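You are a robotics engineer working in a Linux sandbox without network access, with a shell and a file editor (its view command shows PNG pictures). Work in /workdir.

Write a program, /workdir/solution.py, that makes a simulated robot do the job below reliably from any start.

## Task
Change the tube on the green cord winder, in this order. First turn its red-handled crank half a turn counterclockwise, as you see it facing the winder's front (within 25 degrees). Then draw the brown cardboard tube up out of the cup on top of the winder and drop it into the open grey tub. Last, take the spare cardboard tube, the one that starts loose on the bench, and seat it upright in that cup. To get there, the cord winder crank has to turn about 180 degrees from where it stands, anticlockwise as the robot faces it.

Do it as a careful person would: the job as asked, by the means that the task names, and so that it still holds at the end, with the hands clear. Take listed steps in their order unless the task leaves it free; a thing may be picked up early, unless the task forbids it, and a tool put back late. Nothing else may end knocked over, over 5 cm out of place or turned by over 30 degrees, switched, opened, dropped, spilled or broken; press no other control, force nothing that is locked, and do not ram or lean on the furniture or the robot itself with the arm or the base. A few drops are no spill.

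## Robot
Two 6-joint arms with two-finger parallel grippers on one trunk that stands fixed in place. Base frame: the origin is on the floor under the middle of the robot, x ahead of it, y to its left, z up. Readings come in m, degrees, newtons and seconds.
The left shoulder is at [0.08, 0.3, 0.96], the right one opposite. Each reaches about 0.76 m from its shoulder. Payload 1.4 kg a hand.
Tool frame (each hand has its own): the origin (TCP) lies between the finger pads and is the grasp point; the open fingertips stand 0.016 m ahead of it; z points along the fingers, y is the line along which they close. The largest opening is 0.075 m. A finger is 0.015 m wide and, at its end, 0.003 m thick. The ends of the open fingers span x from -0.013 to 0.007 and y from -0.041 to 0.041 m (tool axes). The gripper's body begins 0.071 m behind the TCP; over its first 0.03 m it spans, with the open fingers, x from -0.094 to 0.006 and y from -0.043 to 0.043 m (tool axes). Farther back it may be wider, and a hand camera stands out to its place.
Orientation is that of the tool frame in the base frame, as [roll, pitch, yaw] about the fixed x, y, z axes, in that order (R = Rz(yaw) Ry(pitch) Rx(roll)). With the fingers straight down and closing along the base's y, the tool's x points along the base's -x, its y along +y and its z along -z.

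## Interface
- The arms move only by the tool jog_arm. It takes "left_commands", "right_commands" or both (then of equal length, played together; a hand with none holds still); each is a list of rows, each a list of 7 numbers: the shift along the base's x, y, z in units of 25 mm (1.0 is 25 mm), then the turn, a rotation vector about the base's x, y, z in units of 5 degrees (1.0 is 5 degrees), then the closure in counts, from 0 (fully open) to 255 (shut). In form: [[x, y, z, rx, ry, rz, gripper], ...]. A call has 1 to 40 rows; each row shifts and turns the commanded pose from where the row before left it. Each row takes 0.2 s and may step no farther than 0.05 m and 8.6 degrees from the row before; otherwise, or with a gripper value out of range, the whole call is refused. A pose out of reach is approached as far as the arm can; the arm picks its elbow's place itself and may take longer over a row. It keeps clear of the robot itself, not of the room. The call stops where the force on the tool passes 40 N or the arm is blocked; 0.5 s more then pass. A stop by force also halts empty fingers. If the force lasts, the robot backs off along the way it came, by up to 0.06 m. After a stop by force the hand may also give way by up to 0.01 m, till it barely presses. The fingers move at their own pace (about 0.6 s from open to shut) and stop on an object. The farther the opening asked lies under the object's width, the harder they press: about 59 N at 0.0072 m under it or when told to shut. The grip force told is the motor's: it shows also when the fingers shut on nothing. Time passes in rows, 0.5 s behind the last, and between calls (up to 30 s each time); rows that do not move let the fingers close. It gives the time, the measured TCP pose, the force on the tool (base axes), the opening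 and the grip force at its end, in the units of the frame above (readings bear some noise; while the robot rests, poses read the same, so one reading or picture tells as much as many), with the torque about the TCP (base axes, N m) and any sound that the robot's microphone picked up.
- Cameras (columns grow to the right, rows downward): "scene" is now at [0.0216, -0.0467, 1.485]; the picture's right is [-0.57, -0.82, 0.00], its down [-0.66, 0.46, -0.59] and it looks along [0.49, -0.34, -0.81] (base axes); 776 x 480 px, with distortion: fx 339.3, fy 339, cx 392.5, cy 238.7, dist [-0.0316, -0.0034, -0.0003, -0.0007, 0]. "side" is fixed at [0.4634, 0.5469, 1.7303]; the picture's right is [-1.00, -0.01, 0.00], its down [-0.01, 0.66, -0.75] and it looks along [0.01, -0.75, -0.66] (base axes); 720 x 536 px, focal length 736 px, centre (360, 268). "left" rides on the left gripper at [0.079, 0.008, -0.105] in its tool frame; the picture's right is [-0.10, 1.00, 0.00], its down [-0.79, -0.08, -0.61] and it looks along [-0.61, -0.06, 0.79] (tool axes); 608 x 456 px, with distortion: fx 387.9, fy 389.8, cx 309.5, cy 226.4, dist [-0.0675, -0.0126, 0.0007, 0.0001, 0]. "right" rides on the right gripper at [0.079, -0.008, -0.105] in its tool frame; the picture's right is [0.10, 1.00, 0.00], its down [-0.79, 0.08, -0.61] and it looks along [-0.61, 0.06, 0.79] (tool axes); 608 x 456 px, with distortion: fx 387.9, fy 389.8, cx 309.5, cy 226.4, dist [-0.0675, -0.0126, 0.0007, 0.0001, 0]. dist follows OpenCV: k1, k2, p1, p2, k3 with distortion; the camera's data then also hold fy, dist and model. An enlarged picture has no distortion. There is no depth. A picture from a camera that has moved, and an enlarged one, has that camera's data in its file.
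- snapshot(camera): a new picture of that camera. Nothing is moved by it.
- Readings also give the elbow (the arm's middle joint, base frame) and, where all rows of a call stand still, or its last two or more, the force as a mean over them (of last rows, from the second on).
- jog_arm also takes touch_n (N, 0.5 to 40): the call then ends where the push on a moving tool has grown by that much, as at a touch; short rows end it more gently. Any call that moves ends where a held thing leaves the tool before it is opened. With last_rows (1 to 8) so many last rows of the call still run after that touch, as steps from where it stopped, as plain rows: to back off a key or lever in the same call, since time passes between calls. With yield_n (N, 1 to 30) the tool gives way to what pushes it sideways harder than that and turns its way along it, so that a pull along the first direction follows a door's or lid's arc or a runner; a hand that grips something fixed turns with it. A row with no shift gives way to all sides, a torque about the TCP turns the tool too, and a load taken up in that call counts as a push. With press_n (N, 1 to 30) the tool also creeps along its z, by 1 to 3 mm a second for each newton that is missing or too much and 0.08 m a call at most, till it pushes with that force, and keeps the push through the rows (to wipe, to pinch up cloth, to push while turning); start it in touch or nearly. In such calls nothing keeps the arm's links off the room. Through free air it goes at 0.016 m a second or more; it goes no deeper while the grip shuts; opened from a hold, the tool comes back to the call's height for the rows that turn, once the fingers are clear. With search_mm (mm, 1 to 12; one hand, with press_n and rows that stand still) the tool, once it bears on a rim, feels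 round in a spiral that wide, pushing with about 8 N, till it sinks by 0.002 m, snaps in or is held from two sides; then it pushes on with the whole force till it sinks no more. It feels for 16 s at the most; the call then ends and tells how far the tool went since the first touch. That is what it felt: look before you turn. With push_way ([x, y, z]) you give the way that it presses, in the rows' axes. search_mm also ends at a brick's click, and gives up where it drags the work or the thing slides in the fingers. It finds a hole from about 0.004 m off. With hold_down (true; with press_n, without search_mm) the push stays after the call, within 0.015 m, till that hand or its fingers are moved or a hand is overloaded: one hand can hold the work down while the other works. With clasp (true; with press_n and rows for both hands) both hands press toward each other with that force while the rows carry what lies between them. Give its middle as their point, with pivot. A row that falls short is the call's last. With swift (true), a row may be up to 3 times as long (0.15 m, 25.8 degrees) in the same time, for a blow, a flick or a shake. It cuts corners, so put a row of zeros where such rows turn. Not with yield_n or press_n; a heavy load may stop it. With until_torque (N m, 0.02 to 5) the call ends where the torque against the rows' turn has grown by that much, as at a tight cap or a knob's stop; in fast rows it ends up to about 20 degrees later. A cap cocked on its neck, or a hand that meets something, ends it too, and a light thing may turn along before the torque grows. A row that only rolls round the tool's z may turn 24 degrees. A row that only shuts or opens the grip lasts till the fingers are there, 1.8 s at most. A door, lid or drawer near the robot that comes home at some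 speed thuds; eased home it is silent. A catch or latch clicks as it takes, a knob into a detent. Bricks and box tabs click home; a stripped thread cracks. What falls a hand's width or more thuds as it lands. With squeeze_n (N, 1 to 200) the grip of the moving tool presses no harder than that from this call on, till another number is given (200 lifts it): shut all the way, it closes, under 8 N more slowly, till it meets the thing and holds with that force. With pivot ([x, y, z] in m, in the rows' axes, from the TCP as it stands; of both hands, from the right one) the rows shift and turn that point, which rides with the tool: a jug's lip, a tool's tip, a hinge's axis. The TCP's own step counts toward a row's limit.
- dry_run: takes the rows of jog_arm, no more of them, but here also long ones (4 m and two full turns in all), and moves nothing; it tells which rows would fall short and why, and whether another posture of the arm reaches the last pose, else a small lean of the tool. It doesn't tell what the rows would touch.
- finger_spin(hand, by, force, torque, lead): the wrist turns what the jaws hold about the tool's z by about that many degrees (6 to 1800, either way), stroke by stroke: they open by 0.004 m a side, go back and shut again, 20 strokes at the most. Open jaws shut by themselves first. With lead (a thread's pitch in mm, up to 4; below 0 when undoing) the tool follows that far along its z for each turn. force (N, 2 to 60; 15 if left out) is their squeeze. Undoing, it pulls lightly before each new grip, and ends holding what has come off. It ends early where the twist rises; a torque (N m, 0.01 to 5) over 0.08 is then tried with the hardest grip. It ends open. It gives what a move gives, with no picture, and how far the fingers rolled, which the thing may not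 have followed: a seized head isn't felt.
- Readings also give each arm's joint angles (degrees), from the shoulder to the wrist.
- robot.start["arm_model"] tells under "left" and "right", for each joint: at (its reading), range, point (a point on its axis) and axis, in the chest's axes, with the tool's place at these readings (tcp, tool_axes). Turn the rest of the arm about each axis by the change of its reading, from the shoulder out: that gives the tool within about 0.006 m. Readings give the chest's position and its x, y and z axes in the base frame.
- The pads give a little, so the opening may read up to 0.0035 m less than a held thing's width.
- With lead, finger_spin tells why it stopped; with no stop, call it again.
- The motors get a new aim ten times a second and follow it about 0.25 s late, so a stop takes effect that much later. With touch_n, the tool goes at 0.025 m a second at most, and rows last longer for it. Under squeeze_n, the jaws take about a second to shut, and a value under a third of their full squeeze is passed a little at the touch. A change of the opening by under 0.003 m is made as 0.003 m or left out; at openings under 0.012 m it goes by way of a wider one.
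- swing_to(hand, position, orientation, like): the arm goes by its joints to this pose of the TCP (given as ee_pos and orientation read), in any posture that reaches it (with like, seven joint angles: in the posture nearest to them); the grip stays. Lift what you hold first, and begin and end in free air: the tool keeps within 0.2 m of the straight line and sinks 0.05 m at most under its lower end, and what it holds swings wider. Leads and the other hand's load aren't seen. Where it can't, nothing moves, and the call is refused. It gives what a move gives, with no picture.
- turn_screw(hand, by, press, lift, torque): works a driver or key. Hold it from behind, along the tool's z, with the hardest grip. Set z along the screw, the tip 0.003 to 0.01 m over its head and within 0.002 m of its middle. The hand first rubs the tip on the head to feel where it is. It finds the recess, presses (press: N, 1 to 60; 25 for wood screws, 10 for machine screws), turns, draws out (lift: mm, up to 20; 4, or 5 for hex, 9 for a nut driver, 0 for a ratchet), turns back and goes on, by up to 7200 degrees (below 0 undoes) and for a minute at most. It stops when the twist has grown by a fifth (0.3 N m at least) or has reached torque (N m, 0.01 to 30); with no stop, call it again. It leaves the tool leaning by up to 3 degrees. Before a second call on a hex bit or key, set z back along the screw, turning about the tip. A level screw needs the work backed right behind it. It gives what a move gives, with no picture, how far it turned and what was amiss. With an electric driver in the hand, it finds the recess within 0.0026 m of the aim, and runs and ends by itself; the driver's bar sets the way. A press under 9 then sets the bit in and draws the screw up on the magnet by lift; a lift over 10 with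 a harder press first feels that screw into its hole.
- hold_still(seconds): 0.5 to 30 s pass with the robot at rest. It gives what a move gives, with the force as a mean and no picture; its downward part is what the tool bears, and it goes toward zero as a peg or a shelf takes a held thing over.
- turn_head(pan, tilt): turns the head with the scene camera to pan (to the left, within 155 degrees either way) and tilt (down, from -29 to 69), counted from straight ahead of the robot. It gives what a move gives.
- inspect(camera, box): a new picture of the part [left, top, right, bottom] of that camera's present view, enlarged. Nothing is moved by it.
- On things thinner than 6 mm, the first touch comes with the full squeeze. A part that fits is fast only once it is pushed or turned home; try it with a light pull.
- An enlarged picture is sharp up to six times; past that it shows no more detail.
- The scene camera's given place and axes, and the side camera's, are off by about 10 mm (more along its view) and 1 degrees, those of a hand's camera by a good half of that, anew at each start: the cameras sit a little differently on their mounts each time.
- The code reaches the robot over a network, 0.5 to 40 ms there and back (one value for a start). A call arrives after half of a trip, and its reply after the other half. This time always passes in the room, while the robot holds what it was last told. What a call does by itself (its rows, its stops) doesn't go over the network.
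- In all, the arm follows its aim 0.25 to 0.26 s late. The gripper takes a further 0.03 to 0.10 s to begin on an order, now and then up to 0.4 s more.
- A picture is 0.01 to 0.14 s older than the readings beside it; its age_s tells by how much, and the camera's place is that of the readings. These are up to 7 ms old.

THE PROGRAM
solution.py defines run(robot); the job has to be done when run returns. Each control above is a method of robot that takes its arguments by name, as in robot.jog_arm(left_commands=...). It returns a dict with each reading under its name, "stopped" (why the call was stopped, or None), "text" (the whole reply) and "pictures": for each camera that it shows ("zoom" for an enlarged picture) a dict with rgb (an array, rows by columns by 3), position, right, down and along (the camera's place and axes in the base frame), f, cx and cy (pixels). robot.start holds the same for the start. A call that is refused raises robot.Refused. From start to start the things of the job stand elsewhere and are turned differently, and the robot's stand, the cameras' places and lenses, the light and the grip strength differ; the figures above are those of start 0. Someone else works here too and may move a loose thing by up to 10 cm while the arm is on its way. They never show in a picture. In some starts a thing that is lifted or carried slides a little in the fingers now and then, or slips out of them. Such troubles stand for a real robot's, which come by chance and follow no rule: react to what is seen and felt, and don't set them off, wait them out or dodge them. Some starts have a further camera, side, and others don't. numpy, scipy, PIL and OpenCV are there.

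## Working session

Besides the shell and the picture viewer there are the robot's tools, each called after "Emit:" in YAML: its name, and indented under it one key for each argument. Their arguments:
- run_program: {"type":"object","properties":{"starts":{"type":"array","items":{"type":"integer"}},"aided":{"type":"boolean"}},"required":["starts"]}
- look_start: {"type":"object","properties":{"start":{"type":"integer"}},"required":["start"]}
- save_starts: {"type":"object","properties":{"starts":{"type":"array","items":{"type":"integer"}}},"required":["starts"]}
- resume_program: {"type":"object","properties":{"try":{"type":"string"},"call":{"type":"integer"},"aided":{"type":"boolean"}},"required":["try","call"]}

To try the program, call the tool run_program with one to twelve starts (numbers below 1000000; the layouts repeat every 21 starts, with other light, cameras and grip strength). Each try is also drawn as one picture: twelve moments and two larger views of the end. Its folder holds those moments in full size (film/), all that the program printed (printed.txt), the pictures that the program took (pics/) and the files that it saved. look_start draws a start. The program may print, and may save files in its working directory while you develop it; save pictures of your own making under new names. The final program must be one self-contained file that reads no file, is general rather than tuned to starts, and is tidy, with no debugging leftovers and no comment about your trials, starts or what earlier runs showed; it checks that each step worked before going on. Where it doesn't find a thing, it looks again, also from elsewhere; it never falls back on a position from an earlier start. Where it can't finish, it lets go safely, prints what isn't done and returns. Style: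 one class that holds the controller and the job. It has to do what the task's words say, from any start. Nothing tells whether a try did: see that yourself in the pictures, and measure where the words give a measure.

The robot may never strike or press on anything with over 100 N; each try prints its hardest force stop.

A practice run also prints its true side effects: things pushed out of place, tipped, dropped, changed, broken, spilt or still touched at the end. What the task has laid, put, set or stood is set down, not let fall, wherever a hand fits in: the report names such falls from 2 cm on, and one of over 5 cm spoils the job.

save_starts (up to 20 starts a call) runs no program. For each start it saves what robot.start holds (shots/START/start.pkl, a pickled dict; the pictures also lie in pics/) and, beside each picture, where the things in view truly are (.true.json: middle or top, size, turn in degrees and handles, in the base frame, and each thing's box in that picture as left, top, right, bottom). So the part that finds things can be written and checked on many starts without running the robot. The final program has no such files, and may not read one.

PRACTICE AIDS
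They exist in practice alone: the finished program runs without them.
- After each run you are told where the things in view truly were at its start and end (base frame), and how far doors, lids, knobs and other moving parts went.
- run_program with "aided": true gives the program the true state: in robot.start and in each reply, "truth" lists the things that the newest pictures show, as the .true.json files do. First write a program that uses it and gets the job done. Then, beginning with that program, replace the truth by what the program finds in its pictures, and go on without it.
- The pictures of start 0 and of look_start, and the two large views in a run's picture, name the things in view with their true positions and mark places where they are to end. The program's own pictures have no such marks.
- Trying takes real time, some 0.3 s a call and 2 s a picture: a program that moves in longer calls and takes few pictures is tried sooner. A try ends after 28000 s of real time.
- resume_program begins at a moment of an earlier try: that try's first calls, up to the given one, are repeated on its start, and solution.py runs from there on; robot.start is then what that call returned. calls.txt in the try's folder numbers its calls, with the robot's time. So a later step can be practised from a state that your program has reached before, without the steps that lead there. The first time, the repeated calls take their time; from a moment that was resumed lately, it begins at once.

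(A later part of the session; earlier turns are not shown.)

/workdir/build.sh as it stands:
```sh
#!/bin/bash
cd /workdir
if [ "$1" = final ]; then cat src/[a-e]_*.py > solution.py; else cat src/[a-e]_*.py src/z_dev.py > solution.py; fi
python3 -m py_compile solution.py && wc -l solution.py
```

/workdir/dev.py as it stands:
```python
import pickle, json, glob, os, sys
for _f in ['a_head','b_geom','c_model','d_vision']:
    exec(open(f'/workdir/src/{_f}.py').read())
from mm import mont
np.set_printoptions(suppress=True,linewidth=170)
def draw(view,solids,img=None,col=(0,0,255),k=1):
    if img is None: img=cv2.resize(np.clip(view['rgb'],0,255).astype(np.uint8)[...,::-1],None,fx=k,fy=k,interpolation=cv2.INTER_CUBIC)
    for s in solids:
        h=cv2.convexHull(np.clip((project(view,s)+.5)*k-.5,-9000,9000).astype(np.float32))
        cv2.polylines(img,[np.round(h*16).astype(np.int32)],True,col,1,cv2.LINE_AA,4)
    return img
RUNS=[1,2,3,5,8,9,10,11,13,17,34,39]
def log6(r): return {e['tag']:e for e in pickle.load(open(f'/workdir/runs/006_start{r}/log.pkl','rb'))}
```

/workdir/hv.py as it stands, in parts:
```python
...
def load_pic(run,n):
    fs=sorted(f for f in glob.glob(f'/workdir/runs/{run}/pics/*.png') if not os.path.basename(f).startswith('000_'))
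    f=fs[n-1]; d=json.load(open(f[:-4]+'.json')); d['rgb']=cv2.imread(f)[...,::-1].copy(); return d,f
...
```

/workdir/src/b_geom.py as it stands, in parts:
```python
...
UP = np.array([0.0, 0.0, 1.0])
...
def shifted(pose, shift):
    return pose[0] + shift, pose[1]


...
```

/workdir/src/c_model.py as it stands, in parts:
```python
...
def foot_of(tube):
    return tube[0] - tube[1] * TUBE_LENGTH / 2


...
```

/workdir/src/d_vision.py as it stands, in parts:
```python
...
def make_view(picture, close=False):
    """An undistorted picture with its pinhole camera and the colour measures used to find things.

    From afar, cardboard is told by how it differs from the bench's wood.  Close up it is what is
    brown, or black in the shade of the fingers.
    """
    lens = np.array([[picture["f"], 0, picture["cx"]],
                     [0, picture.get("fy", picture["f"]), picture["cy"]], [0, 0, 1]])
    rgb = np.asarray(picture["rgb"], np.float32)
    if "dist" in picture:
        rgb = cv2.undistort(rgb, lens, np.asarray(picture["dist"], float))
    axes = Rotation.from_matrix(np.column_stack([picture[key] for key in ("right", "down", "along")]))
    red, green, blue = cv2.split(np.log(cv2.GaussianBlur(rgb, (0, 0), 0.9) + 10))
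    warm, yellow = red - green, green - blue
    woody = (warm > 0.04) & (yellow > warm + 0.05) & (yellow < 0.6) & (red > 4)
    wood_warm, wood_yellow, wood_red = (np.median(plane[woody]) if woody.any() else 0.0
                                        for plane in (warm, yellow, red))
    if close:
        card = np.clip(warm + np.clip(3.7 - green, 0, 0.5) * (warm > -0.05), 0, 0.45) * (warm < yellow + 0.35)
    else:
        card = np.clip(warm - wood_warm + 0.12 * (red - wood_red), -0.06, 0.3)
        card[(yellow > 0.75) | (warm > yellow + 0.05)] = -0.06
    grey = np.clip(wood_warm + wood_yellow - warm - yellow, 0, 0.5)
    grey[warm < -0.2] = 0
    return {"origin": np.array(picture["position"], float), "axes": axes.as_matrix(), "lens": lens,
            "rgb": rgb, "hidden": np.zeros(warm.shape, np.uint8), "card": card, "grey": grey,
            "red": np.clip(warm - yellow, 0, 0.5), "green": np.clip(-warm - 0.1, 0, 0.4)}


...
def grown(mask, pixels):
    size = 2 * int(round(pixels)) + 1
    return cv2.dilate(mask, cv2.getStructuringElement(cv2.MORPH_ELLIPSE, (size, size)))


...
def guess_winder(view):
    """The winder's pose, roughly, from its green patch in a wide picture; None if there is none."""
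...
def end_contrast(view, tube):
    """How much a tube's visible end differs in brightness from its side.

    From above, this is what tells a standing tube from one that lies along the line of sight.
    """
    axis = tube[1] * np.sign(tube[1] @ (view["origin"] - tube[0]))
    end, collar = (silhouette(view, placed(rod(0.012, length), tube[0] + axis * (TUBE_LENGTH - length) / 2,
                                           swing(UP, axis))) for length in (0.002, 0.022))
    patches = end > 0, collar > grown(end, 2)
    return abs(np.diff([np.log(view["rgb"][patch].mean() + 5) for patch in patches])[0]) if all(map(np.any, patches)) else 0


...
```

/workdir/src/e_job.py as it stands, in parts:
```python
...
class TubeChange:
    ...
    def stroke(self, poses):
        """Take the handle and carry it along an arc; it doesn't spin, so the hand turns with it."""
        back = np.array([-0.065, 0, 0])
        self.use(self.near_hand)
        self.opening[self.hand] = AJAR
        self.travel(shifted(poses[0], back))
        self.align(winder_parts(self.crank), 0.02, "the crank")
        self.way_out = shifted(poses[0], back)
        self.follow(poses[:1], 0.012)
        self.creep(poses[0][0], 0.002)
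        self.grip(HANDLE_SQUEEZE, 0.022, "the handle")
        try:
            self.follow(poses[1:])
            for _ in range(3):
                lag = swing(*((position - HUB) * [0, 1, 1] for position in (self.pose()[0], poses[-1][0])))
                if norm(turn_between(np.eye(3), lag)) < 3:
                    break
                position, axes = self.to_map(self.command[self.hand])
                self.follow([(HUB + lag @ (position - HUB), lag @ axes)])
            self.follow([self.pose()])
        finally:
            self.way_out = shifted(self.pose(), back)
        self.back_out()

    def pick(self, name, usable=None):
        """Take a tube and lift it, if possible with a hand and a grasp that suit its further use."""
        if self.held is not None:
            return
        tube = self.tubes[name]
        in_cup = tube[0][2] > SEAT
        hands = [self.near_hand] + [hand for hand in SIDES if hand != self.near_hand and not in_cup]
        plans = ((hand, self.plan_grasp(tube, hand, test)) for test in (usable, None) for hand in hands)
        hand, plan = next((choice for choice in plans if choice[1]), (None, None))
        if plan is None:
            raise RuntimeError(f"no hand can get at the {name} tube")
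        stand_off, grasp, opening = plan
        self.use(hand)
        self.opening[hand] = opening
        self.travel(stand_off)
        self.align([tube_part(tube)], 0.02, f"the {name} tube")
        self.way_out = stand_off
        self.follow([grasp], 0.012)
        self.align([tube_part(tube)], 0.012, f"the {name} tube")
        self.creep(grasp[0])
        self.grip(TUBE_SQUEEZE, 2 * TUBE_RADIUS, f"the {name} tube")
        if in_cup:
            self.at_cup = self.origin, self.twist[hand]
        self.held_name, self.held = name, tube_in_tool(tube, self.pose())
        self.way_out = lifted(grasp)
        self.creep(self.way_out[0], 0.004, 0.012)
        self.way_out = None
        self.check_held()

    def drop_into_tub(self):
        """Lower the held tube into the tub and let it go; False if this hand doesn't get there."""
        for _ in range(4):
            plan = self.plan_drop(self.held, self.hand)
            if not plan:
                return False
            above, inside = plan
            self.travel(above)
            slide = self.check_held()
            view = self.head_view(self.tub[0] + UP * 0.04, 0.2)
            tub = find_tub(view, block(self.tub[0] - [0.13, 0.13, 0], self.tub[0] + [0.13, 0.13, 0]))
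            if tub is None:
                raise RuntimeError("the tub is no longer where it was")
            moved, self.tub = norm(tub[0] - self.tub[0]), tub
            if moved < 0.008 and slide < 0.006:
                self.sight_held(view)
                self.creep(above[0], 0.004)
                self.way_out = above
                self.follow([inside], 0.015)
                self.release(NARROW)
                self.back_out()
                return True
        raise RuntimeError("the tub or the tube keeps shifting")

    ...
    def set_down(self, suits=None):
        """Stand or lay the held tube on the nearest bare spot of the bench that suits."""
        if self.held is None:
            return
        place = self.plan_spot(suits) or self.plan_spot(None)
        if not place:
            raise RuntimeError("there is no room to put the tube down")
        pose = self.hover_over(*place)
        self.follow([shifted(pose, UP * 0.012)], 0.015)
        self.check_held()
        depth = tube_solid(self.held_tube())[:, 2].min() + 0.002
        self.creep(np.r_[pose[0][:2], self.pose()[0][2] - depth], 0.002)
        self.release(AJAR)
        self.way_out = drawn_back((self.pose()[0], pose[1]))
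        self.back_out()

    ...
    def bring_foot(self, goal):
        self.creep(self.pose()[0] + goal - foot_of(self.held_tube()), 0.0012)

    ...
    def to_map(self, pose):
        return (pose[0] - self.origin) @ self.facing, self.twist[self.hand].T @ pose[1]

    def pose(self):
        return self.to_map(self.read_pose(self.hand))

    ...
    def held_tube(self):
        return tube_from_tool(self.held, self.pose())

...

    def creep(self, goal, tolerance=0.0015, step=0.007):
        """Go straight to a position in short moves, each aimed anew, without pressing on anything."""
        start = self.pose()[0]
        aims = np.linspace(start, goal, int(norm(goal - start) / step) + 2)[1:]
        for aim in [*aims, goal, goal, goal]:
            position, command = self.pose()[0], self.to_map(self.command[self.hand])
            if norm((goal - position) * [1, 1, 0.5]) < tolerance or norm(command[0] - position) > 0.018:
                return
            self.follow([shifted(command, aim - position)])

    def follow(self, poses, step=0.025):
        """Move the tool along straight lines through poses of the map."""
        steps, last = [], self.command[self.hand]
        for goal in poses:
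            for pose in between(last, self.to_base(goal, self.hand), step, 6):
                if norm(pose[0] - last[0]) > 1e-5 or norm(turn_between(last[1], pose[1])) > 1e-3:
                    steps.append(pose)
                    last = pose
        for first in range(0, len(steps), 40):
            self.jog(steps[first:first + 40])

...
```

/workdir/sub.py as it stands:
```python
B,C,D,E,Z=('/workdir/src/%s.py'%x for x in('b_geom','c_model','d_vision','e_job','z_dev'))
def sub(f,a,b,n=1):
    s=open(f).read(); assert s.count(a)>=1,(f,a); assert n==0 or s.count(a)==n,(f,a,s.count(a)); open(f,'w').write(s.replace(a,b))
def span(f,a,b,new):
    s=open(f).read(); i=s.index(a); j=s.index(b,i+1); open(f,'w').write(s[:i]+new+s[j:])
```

View /workdir/view/m.png

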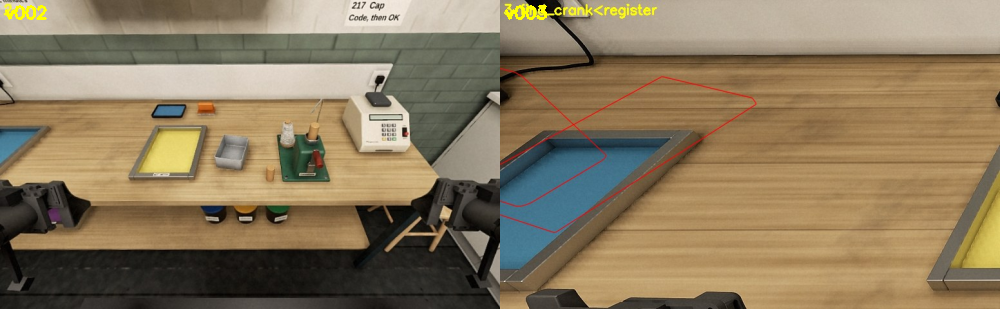

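```bash
cd /workdir && python3 - <<'EOF'
from sub import *
sub(D,'''    return {"origin": np.array(picture["position"], float), "axes": axes.as_matrix(), "lens": lens,
            "rgb": rgb, "hidden": np.zeros(warm.shape, np.uint8), "card": card, "grey": grey,
            "red": np.clip(warm - yellow, 0, 0.5), "green": np.clip(-warm - 0.1, 0, 0.4)}''','''    return {"origin": np.array(picture["position"], float), "axes": axes.as_matrix(), "lens": lens,
            "rgb": rgb, "hidden": np.zeros(warm.shape, np.uint8), "card": card, "grey": grey,
            "red": np.clip(warm - yellow, 0, 0.5),
            "green": np.clip(-warm - 0.1, 0, 0.4) * np.clip(1.2 + 10 * yellow, 0, 1)}''')
sub(D,'''    patches = end > 0, collar > grown(end, 2)
    return abs(np.diff([np.log(view["rgb"][patch].mean() + 5) for patch in patches])[0]) if all(map(np.any, patches)) else 0
''','''    light = view["rgb"].mean(axis=2) + 5
    face, side = (cv2.mean(light, mask)[0] for mask in (end, np.uint8(collar > grown(end, 2))))
    return abs(np.log(face / side)) if face and side else 0.0
''')
span(E,'    def creep(','    def follow(','''    def creep(self, goal, across=0.0015, upright=0.003, step=0.007):
        """Go straight to within some way of a position, in short moves that are each aimed anew."""
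        start = self.pose()[0]
        aims = np.linspace(start, goal, int(norm(goal - start) / step) + 2)[1:]
        for aim in [*aims, goal, goal, goal]:
            position, command = self.pose()[0], self.to_map(self.command[self.hand])
            if norm((goal - position) / [across, across, upright]) < 1 or norm(command[0] - position) > 0.018:
                return
            self.follow([shifted(command, aim - position)])

''')
sub(E,'self.creep(poses[0][0], 0.002)','self.creep(poses[0][0], 0.002, 0.004)')
sub(E,'self.creep(self.way_out[0], 0.004, 0.012)','self.creep(self.way_out[0], 0.004, 0.008, 0.012)')
sub(E,'self.creep(above[0], 0.004)','self.creep(above[0], 0.004, 0.008)')
sub(E,'self.creep(np.r_[pose[0][:2], self.pose()[0][2] - depth], 0.002)','self.creep(self.pose()[0] - UP * depth, 0.01, 0.003)')
sub(E,'foot_of(self.held_tube()), 0.0012)','foot_of(self.held_tube()), 0.0012, 0.0024)')
EOF
cat > t23.py <<'EOF'
from hv import *
for run in sorted(os.listdir('runs')):
  if not run.startswith(('007','008','009')): continue
  d,f=load_pic(run,1); g=guess_winder(make_view(d)); print(run[-3:],g and g[0].round(2),end=' ')
EOF
python3 t23.py; ./build.sh
```

```text
105 [ 0.64 -0.25  0.85] 106 [ 0.63 -0.26  0.84] 107 [ 0.73 -0.11  0.83] 109 [ 0.7  -0.17  0.81] 114 [ 0.69 -0.21  0.81] 116 [ 0.62 -0.25  0.83] 108 [ 0.69 -0.26  0.83] 110 [ 0.63 -0.21  0.82] 111 [ 0.68 -0.14  0.86] 112 [ 0.63 -0.2   0.82] 113 [ 0.69 -0.17  0.8 ] 115 [ 0.66 -0.14  0.84] 117 [ 0.6  -0.14  0.85] 118 [ 0.71 -0.15  0.81] 1372 solution.py
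```

Emit:
run_program:
  starts: [119,120,121,122,123,124,125,132]

```text
start 119: the program ran to its end; ended at 135 s after 97 calls; force stops 0; side effects: none; picture: runs/010_start119/film.png
truly, at the start (base frame, m): cord winder crank middle [0.511, -0.15, 0.997], turned to -0.0 degrees (shut 0.0, open 360.0); cardboard core middle [0.59, -0.15, 1.051], turned 180.0 degrees; tag tub middle [0.621, 0.119, 0.89], turned -143.0 degrees; cardboard core middle [0.492, -0.029, 0.895], turned -43.0 degrees; cord winder cup seat top [0.59, -0.15, 1.015], turned -90.0 degrees; cord winder cup middle [0.59, -0.15, 1.021], turned to -0.0 degrees (shut 0.0, open 360.0); bare screen middle [0.7, 0.4, 0.871], turned -90.0 degrees; ticket printer clear key middle [0.699, -0.489, 0.928], slid to -0.0 (shut 0.0, open 0.002); cone of draw cord middle [0.74, -0.173, 0.933], turned 180.0 degrees; ticket printer seven key middle [0.713, -0.489, 0.941], slid to -0.0 (shut 0.0, open 0.002); ticket printer eight key middle [0.713, -0.51, 0.941], slid to -0.0 (shut 0.0, open 0.002); ticket printer four key middle [0.727, -0.489, 0.954], slid to -0.0 (shut 0.0, open 0.002); ticket printer nine key middle [0.713, -0.531, 0.941], slid to -0.0 (shut 0.0, open 0.002); ticket printer five key middle [0.727, -0.51, 0.954], slid to -0.0 (shut 0.0, open 0.002); ticket printer one key middle [0.741, -0.489, 0.967], slid to -0.0 (shut 0.0, open 0.002); ticket printer six key middle [0.727, -0.531, 0.954], slid to -0.0 (shut 0.0, open 0.002)
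truly, at the end (base frame, m): cord winder crank middle [0.511, -0.149, 0.933], turned to -178.6 degrees (shut 0.0, open 360.0); cardboard core middle [0.63, 0.121, 0.899], turned 30.0 degrees; tag tub middle [0.621, 0.119, 0.89], turned -143.0 degrees; cardboard core middle [0.59, -0.15, 1.051], turned -59.0 degrees; cord winder cup seat top [0.59, -0.15, 1.015], turned 94.0 degrees; cord winder cup middle [0.59, -0.15, 1.021], turned to -535.7 degrees (shut 0.0, open 360.0); ticket printer clear key middle [0.699, -0.489, 0.928], slid to -0.0 (shut 0.0, open 0.002); ticket printer zero key middle [0.699, -0.51, 0.928], slid to -0.0 (shut 0.0, open 0.002); ticket printer seven key middle [0.713, -0.489, 0.941], slid to -0.0 (shut 0.0, open 0.002); ticket printer ok key middle [0.699, -0.531, 0.928], slid to -0.0 (shut 0.0, open 0.002); ticket printer eight key middle [0.713, -0.51, 0.941], slid to -0.0 (shut 0.0, open 0.002); ticket printer nine key middle [0.713, -0.531, 0.941], slid to -0.0 (shut 0.0, open 0.002); ticket printer four key middle [0.727, -0.489, 0.954], slid to -0.0 (shut 0.0, open 0.002); ticket printer five key middle [0.727, -0.51, 0.954], slid to -0.0 (shut 0.0, open 0.002)
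truly, parts that move: cord winder crank turns from 0 (shut) to 360 (open) degrees: -0 at the start, -178.6 to -0 on the way, -178.6 at the end; cord winder cup turns from 0 (shut) to 360 (open) degrees: -0 at the start, -535.7 to -0 on the way, -535.7 at the end; ticket printer clear key slides from 0 (shut) to 2 (open) mm: -0 at the start, -0 to -0 on the way, -0 at the end; ticket printer seven key slides from 0 (shut) to 2 (open) mm: -0 at the start, -0 to -0 on the way, -0 at the end; ticket printer eight key slides from 0 (shut) to 2 (open) mm: -0 at the start, -0 to -0 on the way, -0 at the end; ticket printer four key slides from 0 (shut) to 2 (open) mm: -0 at the start, -0 to -0 on the way, -0 at the end; ticket printer nine key slides from 0 (shut) to 2 (open) mm: -0 at the start, -0 to -0 on the way, -0 at the end; ticket printer five key slides from 0 (shut) to 2 (open) mm: -0 at the start, -0 to -0 on the way, -0 at the end
Done: drawing the arms back
Done: finding the things
Done: turning the crank
Done: dropping the old tube into the tub
Done: seating the spare tube

start 120: the program ran to its end; ended at 139 s after 99 calls; force stops 0; side effects: none; picture: runs/010_start120/film.png
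truly, at the start (base frame, m): cord winder crank middle [0.561, -0.15, 0.997], turned to -0.0 degrees (shut 0.0, open 360.0); cardboard core middle [0.64, -0.15, 1.051], turned 180.0 degrees; tag tub middle [0.604, 0.178, 0.89], turned 165.0 degrees; cardboard core middle [0.61, -0.041, 0.895], turned 58.0 degrees; cord winder cup seat top [0.64, -0.15, 1.015], turned -90.0 degrees; cord winder cup middle [0.64, -0.15, 1.021], turned to -0.0 degrees (shut 0.0, open 360.0); bare screen middle [0.75, 0.4, 0.871], turned -90.0 degrees; ticket printer clear key middle [0.749, -0.489, 0.928], slid to -0.0 (shut 0.0, open 0.002); ticket printer zero key middle [0.749, -0.51, 0.928], slid to -0.0 (shut 0.0, open 0.002); ticket printer seven key middle [0.763, -0.489, 0.941], slid to -0.0 (shut 0.0, open 0.002); ticket printer ok key middle [0.749, -0.531, 0.928], slid to -0.0 (shut 0.0, open 0.002); ticket printer eight key middle [0.763, -0.51, 0.941], slid to -0.0 (shut 0.0, open 0.002); ticket printer four key middle [0.777, -0.489, 0.954], slid to -0.0 (shut 0.0, open 0.002); ticket printer nine key middle [0.763, -0.531, 0.941], slid to -0.0 (shut 0.0, open 0.002); ticket printer five key middle [0.777, -0.51, 0.954], slid to -0.0 (shut 0.0, open 0.002); ticket printer one key middle [0.791, -0.489, 0.967], slid to -0.0 (shut 0.0, open 0.002)
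truly, at the end (base frame, m): cord winder crank middle [0.561, -0.153, 0.933], turned to -184.5 degrees (shut 0.0, open 360.0); cardboard core middle [0.601, 0.163, 0.899], turned 17.0 degrees; tag tub middle [0.604, 0.178, 0.89], turned 165.0 degrees; cardboard core middle [0.64, -0.15, 1.051], turned 91.0 degrees; cord winder cup seat top [0.64, -0.15, 1.015], turned 77.0 degrees; cord winder cup middle [0.64, -0.15, 1.021], turned to -553.4 degrees (shut 0.0, open 360.0)
truly, parts that move: cord winder crank turns from 0 (shut) to 360 (open) degrees: -0 at the start, -184.5 to -0 on the way, -184.5 at the end; cord winder cup turns from 0 (shut) to 360 (open) degrees: -0 at the start, -553.4 to -0 on the way, -553.4 at the end; ticket printer clear key slides from 0 (shut) to 2 (open) mm: -0 at the start, -0 to -0 on the way, -0 at the end; ticket printer zero key slides from 0 (shut) to 2 (open) mm: -0 at the start, -0 to -0 on the way, -0 at the end; ticket printer seven key slides from 0 (shut) to 2 (open) mm: -0 at the start, -0 to -0 on the way, -0 at the end; ticket printer ok key slides from 0 (shut) to 2 (open) mm: -0 at the start, -0 to -0 on the way, -0 at the end; ticket printer eight key slides from 0 (shut) to 2 (open) mm: -0 at the start, -0 to -0 on the way, -0 at the end; ticket printer four key slides from 0 (shut) to 2 (open) mm: -0 at the start, -0 to -0 on the way, -0 at the end
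Done: drawing the arms back
Done: finding the things
Done: turning the crank
Done: dropping the old tube into the tub
Done: seating the spare tube

start 121: the program ran to its end; ended at 140 s after 107 calls; force stops 0; side effects: none; picture: runs/010_start121/film.png
truly, at the start (base frame, m): cord winder crank middle [0.561, -0.2, 0.997], turned to -0.0 degrees (shut 0.0, open 360.0); cardboard core middle [0.64, -0.2, 1.051], turned 180.0 degrees; tag tub middle [0.566, 0.068, 0.89], turned 102.0 degrees; cardboard core middle [0.704, 0.005, 0.895], turned -102.0 degrees; cord winder cup seat top [0.64, -0.2, 1.015], turned -90.0 degrees; cord winder cup middle [0.64, -0.2, 1.021], turned to -0.0 degrees (shut 0.0, open 360.0); bare screen middle [0.75, 0.35, 0.871], turned -90.0 degrees; cone of draw cord middle [0.79, -0.176, 0.933], turned -180.0 degrees; ticket printer clear key middle [0.749, -0.539, 0.928], slid to -0.0 (shut 0.0, open 0.002); ticket printer zero key middle [0.749, -0.56, 0.928], slid to -0.0 (shut 0.0, open 0.002); ticket printer seven key middle [0.763, -0.539, 0.941], slid to -0.0 (shut 0.0, open 0.002)
truly, at the end (base frame, m): cord winder crank middle [0.561, -0.2, 0.933], turned to -180.0 degrees (shut 0.0, open 360.0); cardboard core middle [0.569, 0.068, 0.899], turned 26.0 degrees; tag tub middle [0.566, 0.068, 0.89], turned 102.0 degrees; cardboard core middle [0.638, -0.2, 1.051], turned -118.0 degrees; cord winder cup seat top [0.64, -0.2, 1.015], turned 90.0 degrees; cord winder cup middle [0.64, -0.2, 1.021], turned to -540.0 degrees (shut 0.0, open 360.0)
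truly, parts that move: cord winder crank turns from 0 (shut) to 360 (open) degrees: -0 at the start, -180 to -0 on the way, -180 at the end; cord winder cup turns from 0 (shut) to 360 (open) degrees: -0 at the start, -540 to -0 on the way, -540 at the end; ticket printer clear key slides from 0 (shut) to 2 (open) mm: -0 at the start, -0 to -0 on the way, -0 at the end; ticket printer zero key slides from 0 (shut) to 2 (open) mm: -0 at the start, -0 to -0 on the way, -0 at the end; ticket printer seven key slides from 0 (shut) to 2 (open) mm: -0 at the start, -0 to -0 on the way, -0 at the end; ticket printer four key slides from 0 (shut) to 2 (open) mm: -0 at the start, -0 to -0 on the way, -0 at the end; ticket printer one key slides from 0 (shut) to 2 (open) mm: -0 at the start, -0 to -0 on the way, -0 at the end; ticket printer eight key slides from 0 (shut) to 2 (open) mm: -0 at the start, -0 to -0 on the way, -0 at the end
Done: drawing the arms back
Done: finding the things
Done: turning the crank
Done: dropping the old tube into the tub
Done: seating the spare tube

start 122: the program ran to its end; ended at 147 s after 106 calls; force stops 0; side effects: none; picture: runs/010_start122/film.png
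truly, at the start (base frame, m): cord winder crank middle [0.561, -0.2, 0.997], turned to -0.0 degrees (shut 0.0, open 360.0); cardboard core middle [0.637, -0.202, 1.051], turned 117.0 degrees; tag tub middle [0.594, 0.143, 0.89], turned 6.0 degrees; cardboard core middle [0.721, -0.081, 0.895], turned 152.0 degrees; cord winder cup seat top [0.64, -0.2, 1.015], turned -90.0 degrees; cord winder cup middle [0.64, -0.2, 1.021], turned to -0.0 degrees (shut 0.0, open 360.0); bare screen middle [0.75, 0.35, 0.871], turned -90.0 degrees; cone of draw cord middle [0.79, -0.172, 0.933], turned 180.0 degrees; ticket printer clear key middle [0.749, -0.539, 0.928], slid to -0.0 (shut 0.0, open 0.002); ticket printer zero key middle [0.749, -0.56, 0.928], slid to -0.0 (shut 0.0, open 0.002); ticket printer seven key middle [0.763, -0.539, 0.941], slid to -0.0 (shut 0.0, open 0.002)
truly, at the end (base frame, m): cord winder crank middle [0.561, -0.2, 0.933], turned to -179.5 degrees (shut 0.0, open 360.0); cardboard core middle [0.6, 0.146, 0.899], turned -33.0 degrees; tag tub middle [0.594, 0.143, 0.89], turned 6.0 degrees; cardboard core middle [0.64, -0.2, 1.051], turned 163.0 degrees; cord winder cup seat top [0.64, -0.2, 1.015], turned 92.0 degrees; cord winder cup middle [0.64, -0.2, 1.021], turned to -538.5 degrees (shut 0.0, open 360.0)
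truly, parts that move: cord winder crank turns from 0 (shut) to 360 (open) degrees: -0 at the start, -179.5 to -0 on the way, -179.5 at the end; cord winder cup turns from 0 (shut) to 360 (open) degrees: -0 at the start, -538.5 to -0 on the way, -538.5 at the end; ticket printer clear key slides from 0 (shut) to 2 (open) mm: -0 at the start, -0 to -0 on the way, -0 at the end; ticket printer zero key slides from 0 (shut) to 2 (open) mm: -0 at the start, -0 to -0 on the way, -0 at the end; ticket printer seven key slides from 0 (shut) to 2 (open) mm: -0 at the start, -0 to -0 on the way, -0 at the end; ticket printer four key slides from 0 (shut) to 2 (open) mm: -0 at the start, -0 to -0 on the way, -0 at the end; ticket printer one key slides from 0 (shut) to 2 (open) mm: -0 at the start, -0 to -0 on the way, -0 at the end; ticket printer eight key slides from 0 (shut) to 2 (open) mm: -0 at the start, -0 to -0 on the way, -0 at the end
Done: drawing the arms back
Done: finding the things
Done: turning the crank
Done: dropping the old tube into the tub
Done: seating the spare tube

start 123: the program ran to its end; ended at 128 s after 93 calls; force stops 0; side effects: none; picture: runs/010_start123/film.png
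truly, at the start (base frame, m): cord winder crank middle [0.511, -0.2, 0.997], turned to -0.0 degrees (shut 0.0, open 360.0); cardboard core middle [0.59, -0.2, 1.051], turned 180.0 degrees; tag tub middle [0.533, 0.081, 0.89], turned 148.0 degrees; cardboard core middle [0.561, -0.071, 0.895], turned -62.0 degrees; cord winder cup seat top [0.59, -0.2, 1.015], turned -90.0 degrees; cord winder cup middle [0.59, -0.2, 1.021], turned to -0.0 degrees (shut 0.0, open 360.0); bare screen middle [0.7, 0.35, 0.871], turned -90.0 degrees; cone of draw cord middle [0.767, -0.2, 0.933], turned 180.0 degrees; ticket printer seven key middle [0.713, -0.539, 0.941], slid to -0.0 (shut 0.0, open 0.002); ticket printer zero key middle [0.699, -0.56, 0.928], slid to -0.0 (shut 0.0, open 0.002); ticket printer eight key middle [0.713, -0.56, 0.941], slid to -0.0 (shut 0.0, open 0.002); ticket printer four key middle [0.727, -0.539, 0.954], slid to -0.0 (shut 0.0, open 0.002); ticket printer ok key middle [0.699, -0.581, 0.928], slid to -0.0 (shut 0.0, open 0.002); ticket printer five key middle [0.727, -0.56, 0.954], slid to -0.0 (shut 0.0, open 0.002); ticket printer nine key middle [0.713, -0.581, 0.941], slid to -0.0 (shut 0.0, open 0.002); ticket printer one key middle [0.741, -0.539, 0.967], slid to -0.0 (shut 0.0, open 0.002)
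truly, at the end (base frame, m): cord winder crank middle [0.511, -0.2, 0.933], turned to -179.7 degrees (shut 0.0, open 360.0); cardboard core middle [0.53, 0.08, 0.899], turned 23.0 degrees; tag tub middle [0.533, 0.081, 0.89], turned 148.0 degrees; cardboard core middle [0.589, -0.199, 1.051], turned -70.0 degrees; cord winder cup seat top [0.59, -0.2, 1.015], turned 91.0 degrees; cord winder cup middle [0.59, -0.2, 1.021], turned to -539.0 degrees (shut 0.0, open 360.0); ticket printer clear key middle [0.699, -0.539, 0.928], slid to -0.0 (shut 0.0, open 0.002)
truly, parts that move: cord winder crank turns from 0 (shut) to 360 (open) degrees: -0 at the start, -179.7 to -0 on the way, -179.7 at the end; cord winder cup turns from 0 (shut) to 360 (open) degrees: -0 at the start, -539 to -0 on the way, -539 at the end; ticket printer seven key slides from 0 (shut) to 2 (open) mm: -0 at the start, -0 to -0 on the way, -0 at the end; ticket printer zero key slides from 0 (shut) to 2 (open) mm: -0 at the start, -0 to -0 on the way, -0 at the end; ticket printer eight key slides from 0 (shut) to 2 (open) mm: -0 at the start, -0 to -0 on the way, -0 at the end; ticket printer four key slides from 0 (shut) to 2 (open) mm: -0 at the start, -0 to -0 on the way, -0 at the end; ticket printer ok key slides from 0 (shut) to 2 (open) mm: -0 at the start, -0 to -0 on the way, -0 at the end; ticket printer five key slides from 0 (shut) to 2 (open) mm: -0 at the start, -0 to -0 on the way, -0 at the end
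Done: drawing the arms back
Done: finding the things
Done: turning the crank
Done: dropping the old tube into the tub
Done: seating the spare tube

start 124: the program ran to its end; ended at 127 s after 92 calls; force stops 0; side effects: none; picture: runs/010_start124/film.png
truly, at the start (base frame, m): cord winder crank middle [0.511, -0.25, 0.997], turned to -0.0 degrees (shut 0.0, open 360.0); cardboard core middle [0.59, -0.25, 1.051], turned 180.0 degrees; tag tub middle [0.586, 0.008, 0.89], turned 116.0 degrees; cardboard core middle [0.473, -0.108, 0.895], turned -103.0 degrees; cord winder cup seat top [0.59, -0.25, 1.015], turned -90.0 degrees; cord winder cup middle [0.59, -0.25, 1.021], turned to -0.0 degrees (shut 0.0, open 360.0); cone of draw cord middle [0.688, -0.25, 0.932], turned -180.0 degrees; bare screen middle [0.7, 0.3, 0.871], turned -90.0 degrees; ticket printer clear key middle [0.699, -0.589, 0.928], slid to -0.0 (shut 0.0, open 0.002); ticket printer seven key middle [0.713, -0.589, 0.941], slid to -0.0 (shut 0.0, open 0.002); ticket printer zero key middle [0.699, -0.61, 0.928], slid to -0.0 (shut 0.0, open 0.002); ticket printer four key middle [0.727, -0.589, 0.954], slid to -0.0 (shut 0.0, open 0.002); ticket printer eight key middle [0.713, -0.61, 0.941], slid to -0.0 (shut 0.0, open 0.002); ticket printer ok key middle [0.699, -0.631, 0.928], slid to -0.0 (shut 0.0, open 0.002)
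truly, at the end (base frame, m): cord winder crank middle [0.511, -0.249, 0.933], turned to -178.6 degrees (shut 0.0, open 360.0); cardboard core middle [0.589, 0.009, 0.899], turned 23.0 degrees; tag tub middle [0.586, 0.008, 0.89], turned 116.0 degrees; cardboard core middle [0.589, -0.25, 1.051], turned -123.0 degrees; cord winder cup seat top [0.59, -0.25, 1.015], turned 94.0 degrees; cord winder cup middle [0.59, -0.25, 1.021], turned to -535.7 degrees (shut 0.0, open 360.0); cone of draw cord middle [0.688, -0.25, 0.932], turned -180.0 degrees
truly, parts that move: cord winder crank turns from 0 (shut) to 360 (open) degrees: -0 at the start, -178.6 to -0 on the way, -178.6 at the end; cord winder cup turns from 0 (shut) to 360 (open) degrees: -0 at the start, -535.7 to -0 on the way, -535.7 at the end; ticket printer clear key slides from 0 (shut) to 2 (open) mm: -0 at the start, -0 to -0 on the way, -0 at the end; ticket printer seven key slides from 0 (shut) to 2 (open) mm: -0 at the start, -0 to -0 on the way, -0 at the end; ticket printer zero key slides from 0 (shut) to 2 (open) mm: -0 at the start, -0 to -0 on the way, -0 at the end; ticket printer four key slides from 0 (shut) to 2 (open) mm: -0 at the start, -0 to -0 on the way, -0 at the end; ticket printer eight key slides from 0 (shut) to 2 (open) mm: -0 at the start, -0 to -0 on the way, -0 at the end; ticket printer ok key slides from 0 (shut) to 2 (open) mm: -0 at the start, -0 to -0 on the way, -0 at the end
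Done: drawing the arms back
Done: finding the things
Done: turning the crank
Done: dropping the old tube into the tub
Done: seating the spare tube

start 125: the program ran to its end; ended at 197 s after 128 calls; force stops 0; side effects: none; picture: runs/010_start125/film.png
truly, at the start (base frame, m): cord winder crank middle [0.561, -0.15, 0.997], turned to -0.0 degrees (shut 0.0, open 360.0); cardboard core middle [0.64, -0.15, 1.051], turned 180.0 degrees; tag tub middle [0.697, 0.102, 0.89], turned -122.0 degrees; cardboard core middle [0.571, 0.017, 0.895], turned -42.0 degrees; cord winder cup seat top [0.64, -0.15, 1.015], turned -90.0 degrees; cord winder cup middle [0.64, -0.15, 1.021], turned to -0.0 degrees (shut 0.0, open 360.0); bare screen middle [0.75, 0.4, 0.871], turned -90.0 degrees; ticket printer clear key middle [0.749, -0.489, 0.928], slid to -0.0 (shut 0.0, open 0.002); ticket printer zero key middle [0.749, -0.51, 0.928], slid to -0.0 (shut 0.0, open 0.002); ticket printer seven key middle [0.763, -0.489, 0.941], slid to -0.0 (shut 0.0, open 0.002); ticket printer ok key middle [0.749, -0.531, 0.928], slid to -0.0 (shut 0.0, open 0.002); ticket printer eight key middle [0.763, -0.51, 0.941], slid to -0.0 (shut 0.0, open 0.002); ticket printer four key middle [0.777, -0.489, 0.954], slid to -0.0 (shut 0.0, open 0.002); cone of draw cord middle [0.79, -0.122, 0.933], turned 180.0 degrees; ticket printer nine key middle [0.763, -0.531, 0.941], slid to -0.0 (shut 0.0, open 0.002); ticket printer five key middle [0.777, -0.51, 0.954], slid to -0.0 (shut 0.0, open 0.002)
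truly, at the end (base frame, m): cord winder crank middle [0.561, -0.149, 0.933], turned to -177.9 degrees (shut 0.0, open 360.0); cardboard core middle [0.699, 0.099, 0.899], turned 88.0 degrees; tag tub middle [0.697, 0.102, 0.89], turned -122.0 degrees; cardboard core middle [0.64, -0.151, 1.051], turned -58.0 degrees; cord winder cup seat top [0.64, -0.15, 1.015], turned 96.0 degrees; cord winder cup middle [0.64, -0.15, 1.021], turned to -533.7 degrees (shut 0.0, open 360.0)
truly, parts that move: cord winder crank turns from 0 (shut) to 360 (open) degrees: -0 at the start, -177.9 to -0 on the way, -177.9 at the end; cord winder cup turns from 0 (shut) to 360 (open) degrees: -0 at the start, -533.8 to -0 on the way, -533.7 at the end; ticket printer clear key slides from 0 (shut) to 2 (open) mm: -0 at the start, -0 to -0 on the way, -0 at the end; ticket printer zero key slides from 0 (shut) to 2 (open) mm: -0 at the start, -0 to -0 on the way, -0 at the end; ticket printer seven key slides from 0 (shut) to 2 (open) mm: -0 at the start, -0 to -0 on the way, -0 at the end; ticket printer ok key slides from 0 (shut) to 2 (open) mm: -0 at the start, -0 to -0 on the way, -0 at the end; ticket printer eight key slides from 0 (shut) to 2 (open) mm: -0 at the start, -0 to -0 on the way, -0 at the end; ticket printer four key slides from 0 (shut) to 2 (open) mm: -0 at the start, -0 to -0 on the way, -0 at the end
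Done: drawing the arms back
Done: finding the things
Done: turning the crank
Looking again: there is no clear way for the hand
Done: dropping the old tube into the tub
Done: seating the spare tube

start 132: the program ran to its end; ended at 143 s after 96 calls; force stops 0; side effects: none; picture: runs/010_start132/film.png
truly, at the start (base frame, m): cord winder crank middle [0.561, -0.15, 0.997], turned to -0.0 degrees (shut 0.0, open 360.0); cardboard core middle [0.64, -0.15, 1.051], turned 180.0 degrees; tag tub middle [0.566, 0.153, 0.89], turned 51.0 degrees; cardboard core middle [0.66, 0.009, 0.895], turned -178.0 degrees; cord winder cup seat top [0.64, -0.15, 1.015], turned -90.0 degrees; cord winder cup middle [0.64, -0.15, 1.021], turned to -0.0 degrees (shut 0.0, open 360.0); bare screen middle [0.75, 0.4, 0.871], turned -90.0 degrees; ticket printer clear key middle [0.749, -0.489, 0.928], slid to -0.0 (shut 0.0, open 0.002); ticket printer zero key middle [0.749, -0.51, 0.928], slid to -0.0 (shut 0.0, open 0.002); ticket printer seven key middle [0.763, -0.489, 0.941], slid to -0.0 (shut 0.0, open 0.002); ticket printer ok key middle [0.749, -0.531, 0.928], slid to -0.0 (shut 0.0, open 0.002); ticket printer eight key middle [0.763, -0.51, 0.941], slid to -0.0 (shut 0.0, open 0.002); ticket printer four key middle [0.777, -0.489, 0.954], slid to -0.0 (shut 0.0, open 0.002); ticket printer nine key middle [0.763, -0.531, 0.941], slid to -0.0 (shut 0.0, open 0.002); ticket printer five key middle [0.777, -0.51, 0.954], slid to -0.0 (shut 0.0, open 0.002); cone of draw cord middle [0.79, -0.095, 0.932], turned -180.0 degrees
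truly, at the end (base frame, m): cord winder crank middle [0.561, -0.149, 0.933], turned to -178.7 degrees (shut 0.0, open 360.0); cardboard core middle [0.56, 0.159, 0.899], turned 29.0 degrees; tag tub middle [0.566, 0.153, 0.89], turned 51.0 degrees; cardboard core middle [0.642, -0.15, 1.051], turned 171.0 degrees; cord winder cup seat top [0.64, -0.15, 1.015], turned 94.0 degrees
truly, parts that move: cord winder crank turns from 0 (shut) to 360 (open) degrees: -0 at the start, -181.1 to -0 on the way, -178.7 at the end; cord winder cup turns from 0 (shut) to 360 (open) degrees: -0 at the start, -543.4 to -0 on the way, -536.1 at the end; ticket printer clear key slides from 0 (shut) to 2 (open) mm: -0 at the start, -0 to -0 on the way, -0 at the end; ticket printer zero key slides from 0 (shut) to 2 (open) mm: -0 at the start, -0 to -0 on the way, -0 at the end; ticket printer seven key slides from 0 (shut) to 2 (open) mm: -0 at the start, -0 to -0 on the way, -0 at the end; ticket printer ok key slides from 0 (shut) to 2 (open) mm: -0 at the start, -0 to -0 on the way, -0 at the end; ticket printer eight key slides from 0 (shut) to 2 (open) mm: -0 at the start, -0 to -0 on the way, -0 at the end; ticket printer four key slides from 0 (shut) to 2 (open) mm: -0 at the start, -0 to -0 on the way, -0 at the end
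Done: drawing the arms back
Done: finding the things
Done: turning the crank
Done: dropping the old tube into the tub
Done: seating the spare tube
```

```bash
cd /workdir && cp solution.py good_010.py && python3 rep.py 010 | cut -c1-380; echo; grep -B4 -A5 RAISE runs/010_start125/dev.txt | cut -c1-150
```

```text
010_start119 F 14 v4:find_loose q0.67; v10:find_loose q0.69; v13:find_loose q0.67
010_start120 F 10 v8:find_tubes q0.67; v10:find_tubes q0.68; v12:find_tubes q0.69; v13:find_tubes q0.68
010_start121 F 12 v13:find_tub q0.67
010_start122 F 15 
010_start123 F 10 
010_start124 F 10 v8:find_loose q0.69; v13:find_loose q0.68
010_start125 F 13 105.2 set_down:r; 129.4 pick:l; 129.4 drop_into_tub ('there is no clear way for the hand'); v25:survey q0.29; 139.7 pick:l; 146.1 slide 5.8; 152.4 drop_into_tub:l; v33:check_held q0.69; 175.2 slide 4.2; 179.3 slide 6.4
010_start132 F 14 v18:find_tub q0.68

129.4   fit 24 find_near<check_held q0.76 [ 0.1 -0.8  0.9] [-1.1 -1.6  0. ]
129.4 check_held [22.1 -0.7 13.3][-0.91  0.   -0.42] slide 2.1 foot [-108.9  -42.7   15.5] 
129.4 pick == done left None cpu5.4
129.4 plan_route NONE 
129.4 RAISE in drop_into_tub RuntimeError('there is no clear way for the hand') None ['chest axes: [[1.0, 0.0, 0.0], [0.0, 1.0, 0.0], [0.0, 0.0, 1.0]]
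129.4   fit 25 find_crank<survey q0.29 [-0. -0. -0.] [-2.  0.  0.]
129.4 plan_route [-110  -40  116] > [-345  566  409] > [-345  566  219] 
139.7 jog n38 [-343  565  221] h0 d22 r1 err [ 2 -1  2] F[0 3 2] gap 28.1  
139.7 survey crank 178.0 tub [ 58. 253.] 58 old [-108.1  -44.    35. ][ 0. -0.  1.] spare [-69.9 168.1  35. ][-0. -0.  1.] cpu2.7
139.7 pick == done left None 
```

```bash
cd /workdir && awk '$1>75' runs/010_start125/dev.txt | grep -v 'survey\|find_near<check' | cut -c1-130 | sed 's/  */ /g' | awk '$1<100 || $1>139' | head -64
```

```text
 76.1 jog n6 [ 3 0 209] h15 d26 r0 err [0 0 2] F[-8 -3 -3] gap 74.7 
 76.1 fit 15 find_near<align q1.00 [-1.5 -0.4 0.5] [-0.2 0.1 -0. ]
 77.6 creep [ 4 0 206] h15 d26 r0 off [ 0.8 -0.1 -0.7] cmd [-2 0 -4] 
 81.8 jog n3 [ 3 1 202] h15 d27 r-0 err [1 1 1] F[-2 -1 0] gap 28.5 
 85.4 creep [ 3 0 250] h15 d26 r0 off [ 0.2 0.1 -0.8] cmd [ 0 -2 -4] 
 85.4 check_held [ 8.9 -0.5 3.6][-0.88 -0.01 -0.47] slide 2.7 foot [ 3.6 0.2 205.8] 
 85.4 pick == done right None cpu3.5
 85.4 drop_into_tub == done right False 
 85.4 plan_spot (array([-0.11, -0.05, 0. ]), True) cpu10.2
 85.4 plan_route [-45 -12 250] > [-110 -49 197] > [-110 -49 67] 
 99.4 jog n15 [-108 -46 71] h53 d28 r-1 err [1 3 4] F[-2 0 2] gap 28.1 
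 99.4 check_held [ 9.7 -0.8 2.7][-0.89 -0.01 -0.45] slide 2.2 foot [-109.2 -48.6 25.9] 
139.7 jog n38 [-343 565 221] h0 d22 r1 err [ 2 -1 2] F[0 3 2] gap 28.1 
139.7 pick == done left None 
139.7 plan_route [-343 565 221] > [ 53 255 141] > [ 53 255 141] 
146.1 jog n22 [ 55 257 146] h-17 d20 r-0 err [2 2 5] F[-13 4 -3] gap 28.1 
146.1 check_held [26.5 -0.5 17.2][-0.91 -0. -0.41] slide 5.8 foot [ 65. 253.4 80.3] 
146.1 fit 28 sight_held<new q0.53 [2.6 5. 0.1] [-0.1 0.1 -0. ]
146.1 sight_held foot [ 67.7 258.4 80.3] 
148.2 creep [ 54 255 136] h-17 d20 r-0 off [ 0.6 -0.3 -5.6] cmd [-4 -2 -1] 
149.5 jog n4 [ 56 254 86] h-17 d20 r-0 err [ 2 -1 9] F[-7 2 2] gap 28.1 
150.6 jog n2 [ 56 255 85] h-17 d20 r-0 err [3 0 7] F[-4 2 1] gap 46.2 
152.4 jog n6 [ 57 255 128] h-17 d21 r-0 err [ 4 -1 -14] F[-6 2 -4] gap 46.2 
152.4 drop_into_tub == done left True 
152.4 plan_route [ 57 255 128] > [-342 571 219] > [-342 571 219] 
157.3 jog n22 [-339 572 215] h1 d22 r0 err [ 3 0 -4] F[ 2 -3 -4] gap 46.2 
157.3 plan_route [-334 -267 218] > [-119 137 65] > [-119 137 65] 
165.3 jog n21 [-118 137 67] h32 d30 r-1 err [ 1 -1 2] F[-5 -4 0] gap 75.1 
165.3 fit 31 find_near<align q0.99 [1.1 5.2 3.6] [ 0.6 0.5 -0.3]
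167.1 jog n6 [-66 167 54] h32 d29 r-1 err [ 2 -2 4] F[-8 -5 -1] gap 75.1 
167.1 fit 32 find_near<align q0.96 [-1.1 -0.2 -0.3] [-0.1 0.1 0.2]
168.7 creep [-69 169 48] h32 d29 r-0 off [-0.9 0.1 -1.9] cmd [-3 0 -6] 
173.0 jog n3 [-70 169 46] h32 d29 r-0 err [2 0 4] F[-2 -2 0] gap 28.1 
175.2 creep [-67 171 76] h32 d31 r-0 off [1. 1.7 3.7] cmd [ 0 -1 12] 
175.2 check_held [13.2 -0.4 1.3][-0.87 0. -0.5 ] slide 4.2 foot [-72. 167.1 28.6] 
175.2 pick == done right None 
175.2 plan_route [-110 144 207] > [-43 -11 248] > [ 5 2 248] 
179.3 jog n16 [ 5 4 250] h15 d29 r-0 err [0 2 2] F[-12 -3 -8] gap 28.1 
179.3 check_held [ 8.6 -0.6 5.1][-0.86 0. -0.51] slide 6.4 foot [ 6.1 3.4 205.4] 
179.3 plan_route [ 5 4 250] > [ 0 1 246] > [ 0 1 246] 
180.4 jog n2 [ 2 3 240] h16 d31 r-0 err [ 2 3 -6] F[-4 0 -4] gap 28.1 
180.4 check_held [ 8.7 -0.3 4.9][-0.86 0. -0.51] slide 0.4 foot [ 1.9 2.8 194.8] 
182.0 creep [ 1 1 231] h15 d32 r-0 off [ 0.7 0.3 -1.7] cmd [-2 -4 15] 
182.0 check_held [ 8.5 -0.2 5. ][-0.86 0. -0.5 ] slide 0.2 foot [ -0.1 0.2 186.5] 
182.0 fit 37 sight_held<new q1.00 [-4.3 2.3 -0.1] [-0.4 -0. 0. ]
182.0 sight_held foot [ -4.4 2.5 186.4] 
185.1 creep [ 1 0 231] h15 d31 r-0 off [ 0.4 -0.4 2.8] cmd [-1 -1 5] 
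185.1 check_held [ 8.8 -0.4 4.9][-0.86 0. -0.51] slide 0.3 foot [ 1. -0.3 185.6] 
185.1 fit 39 sight_held<new q0.85 [ 0.9 -0.7 0. ] [-0.1 0.2 0. ]
185.1 sight_held foot [ 1.9 -1. 185.6] 
186.7 creep [ 1 1 226] h15 d31 r-0 off [ 0.4 0.1 -2.1] cmd [-2 -1 10] 
186.7 check_held [ 8.9 -0.5 5.1][-0.86 0. -0.51] slide 0.4 foot [ 0.3 -0.1 180.8] 
186.7 fit 41 sight_held<new q0.96 [-0. -1.2 0. ] [0.1 0.1 0. ]
186.7 sight_held foot [ 0.2 -1.3 180.8] 
190.6 creep [ 1 1 203] h15 d31 r-0 off [0.1 0. 1.2] cmd [-3 0 7] 
190.6 check_held [ 8.3 -0.5 5.3][-0.86 0. -0.5 ] slide 0.4 foot [ 0.3 -0.1 158.5] 
191.8 jog n2 [ 0 1 202] h15 d31 r-0 err [ 2 0 -8] F[3 0 1] gap 56.2 
193.3 jog n5 [-51 -14 216] h15 d31 r-0 err [ 2 -1 -7] F[8 2 4] gap 56.2 
193.3 seat == done right None 
193.3 plan_route [-51 -14 216] > [-340 -274 216] > [-340 -274 216] 
197.3 jog n17 [-339 -274 215] h1 d25 r-2 err [ 1 0 -1] F[2 1 0] gap 56.2 
197.3 fit 43 find_tube_in_cup<find_tubes q0.72 [ 1.1 -1.2 0.3] [0.4 0. 0. ]
```

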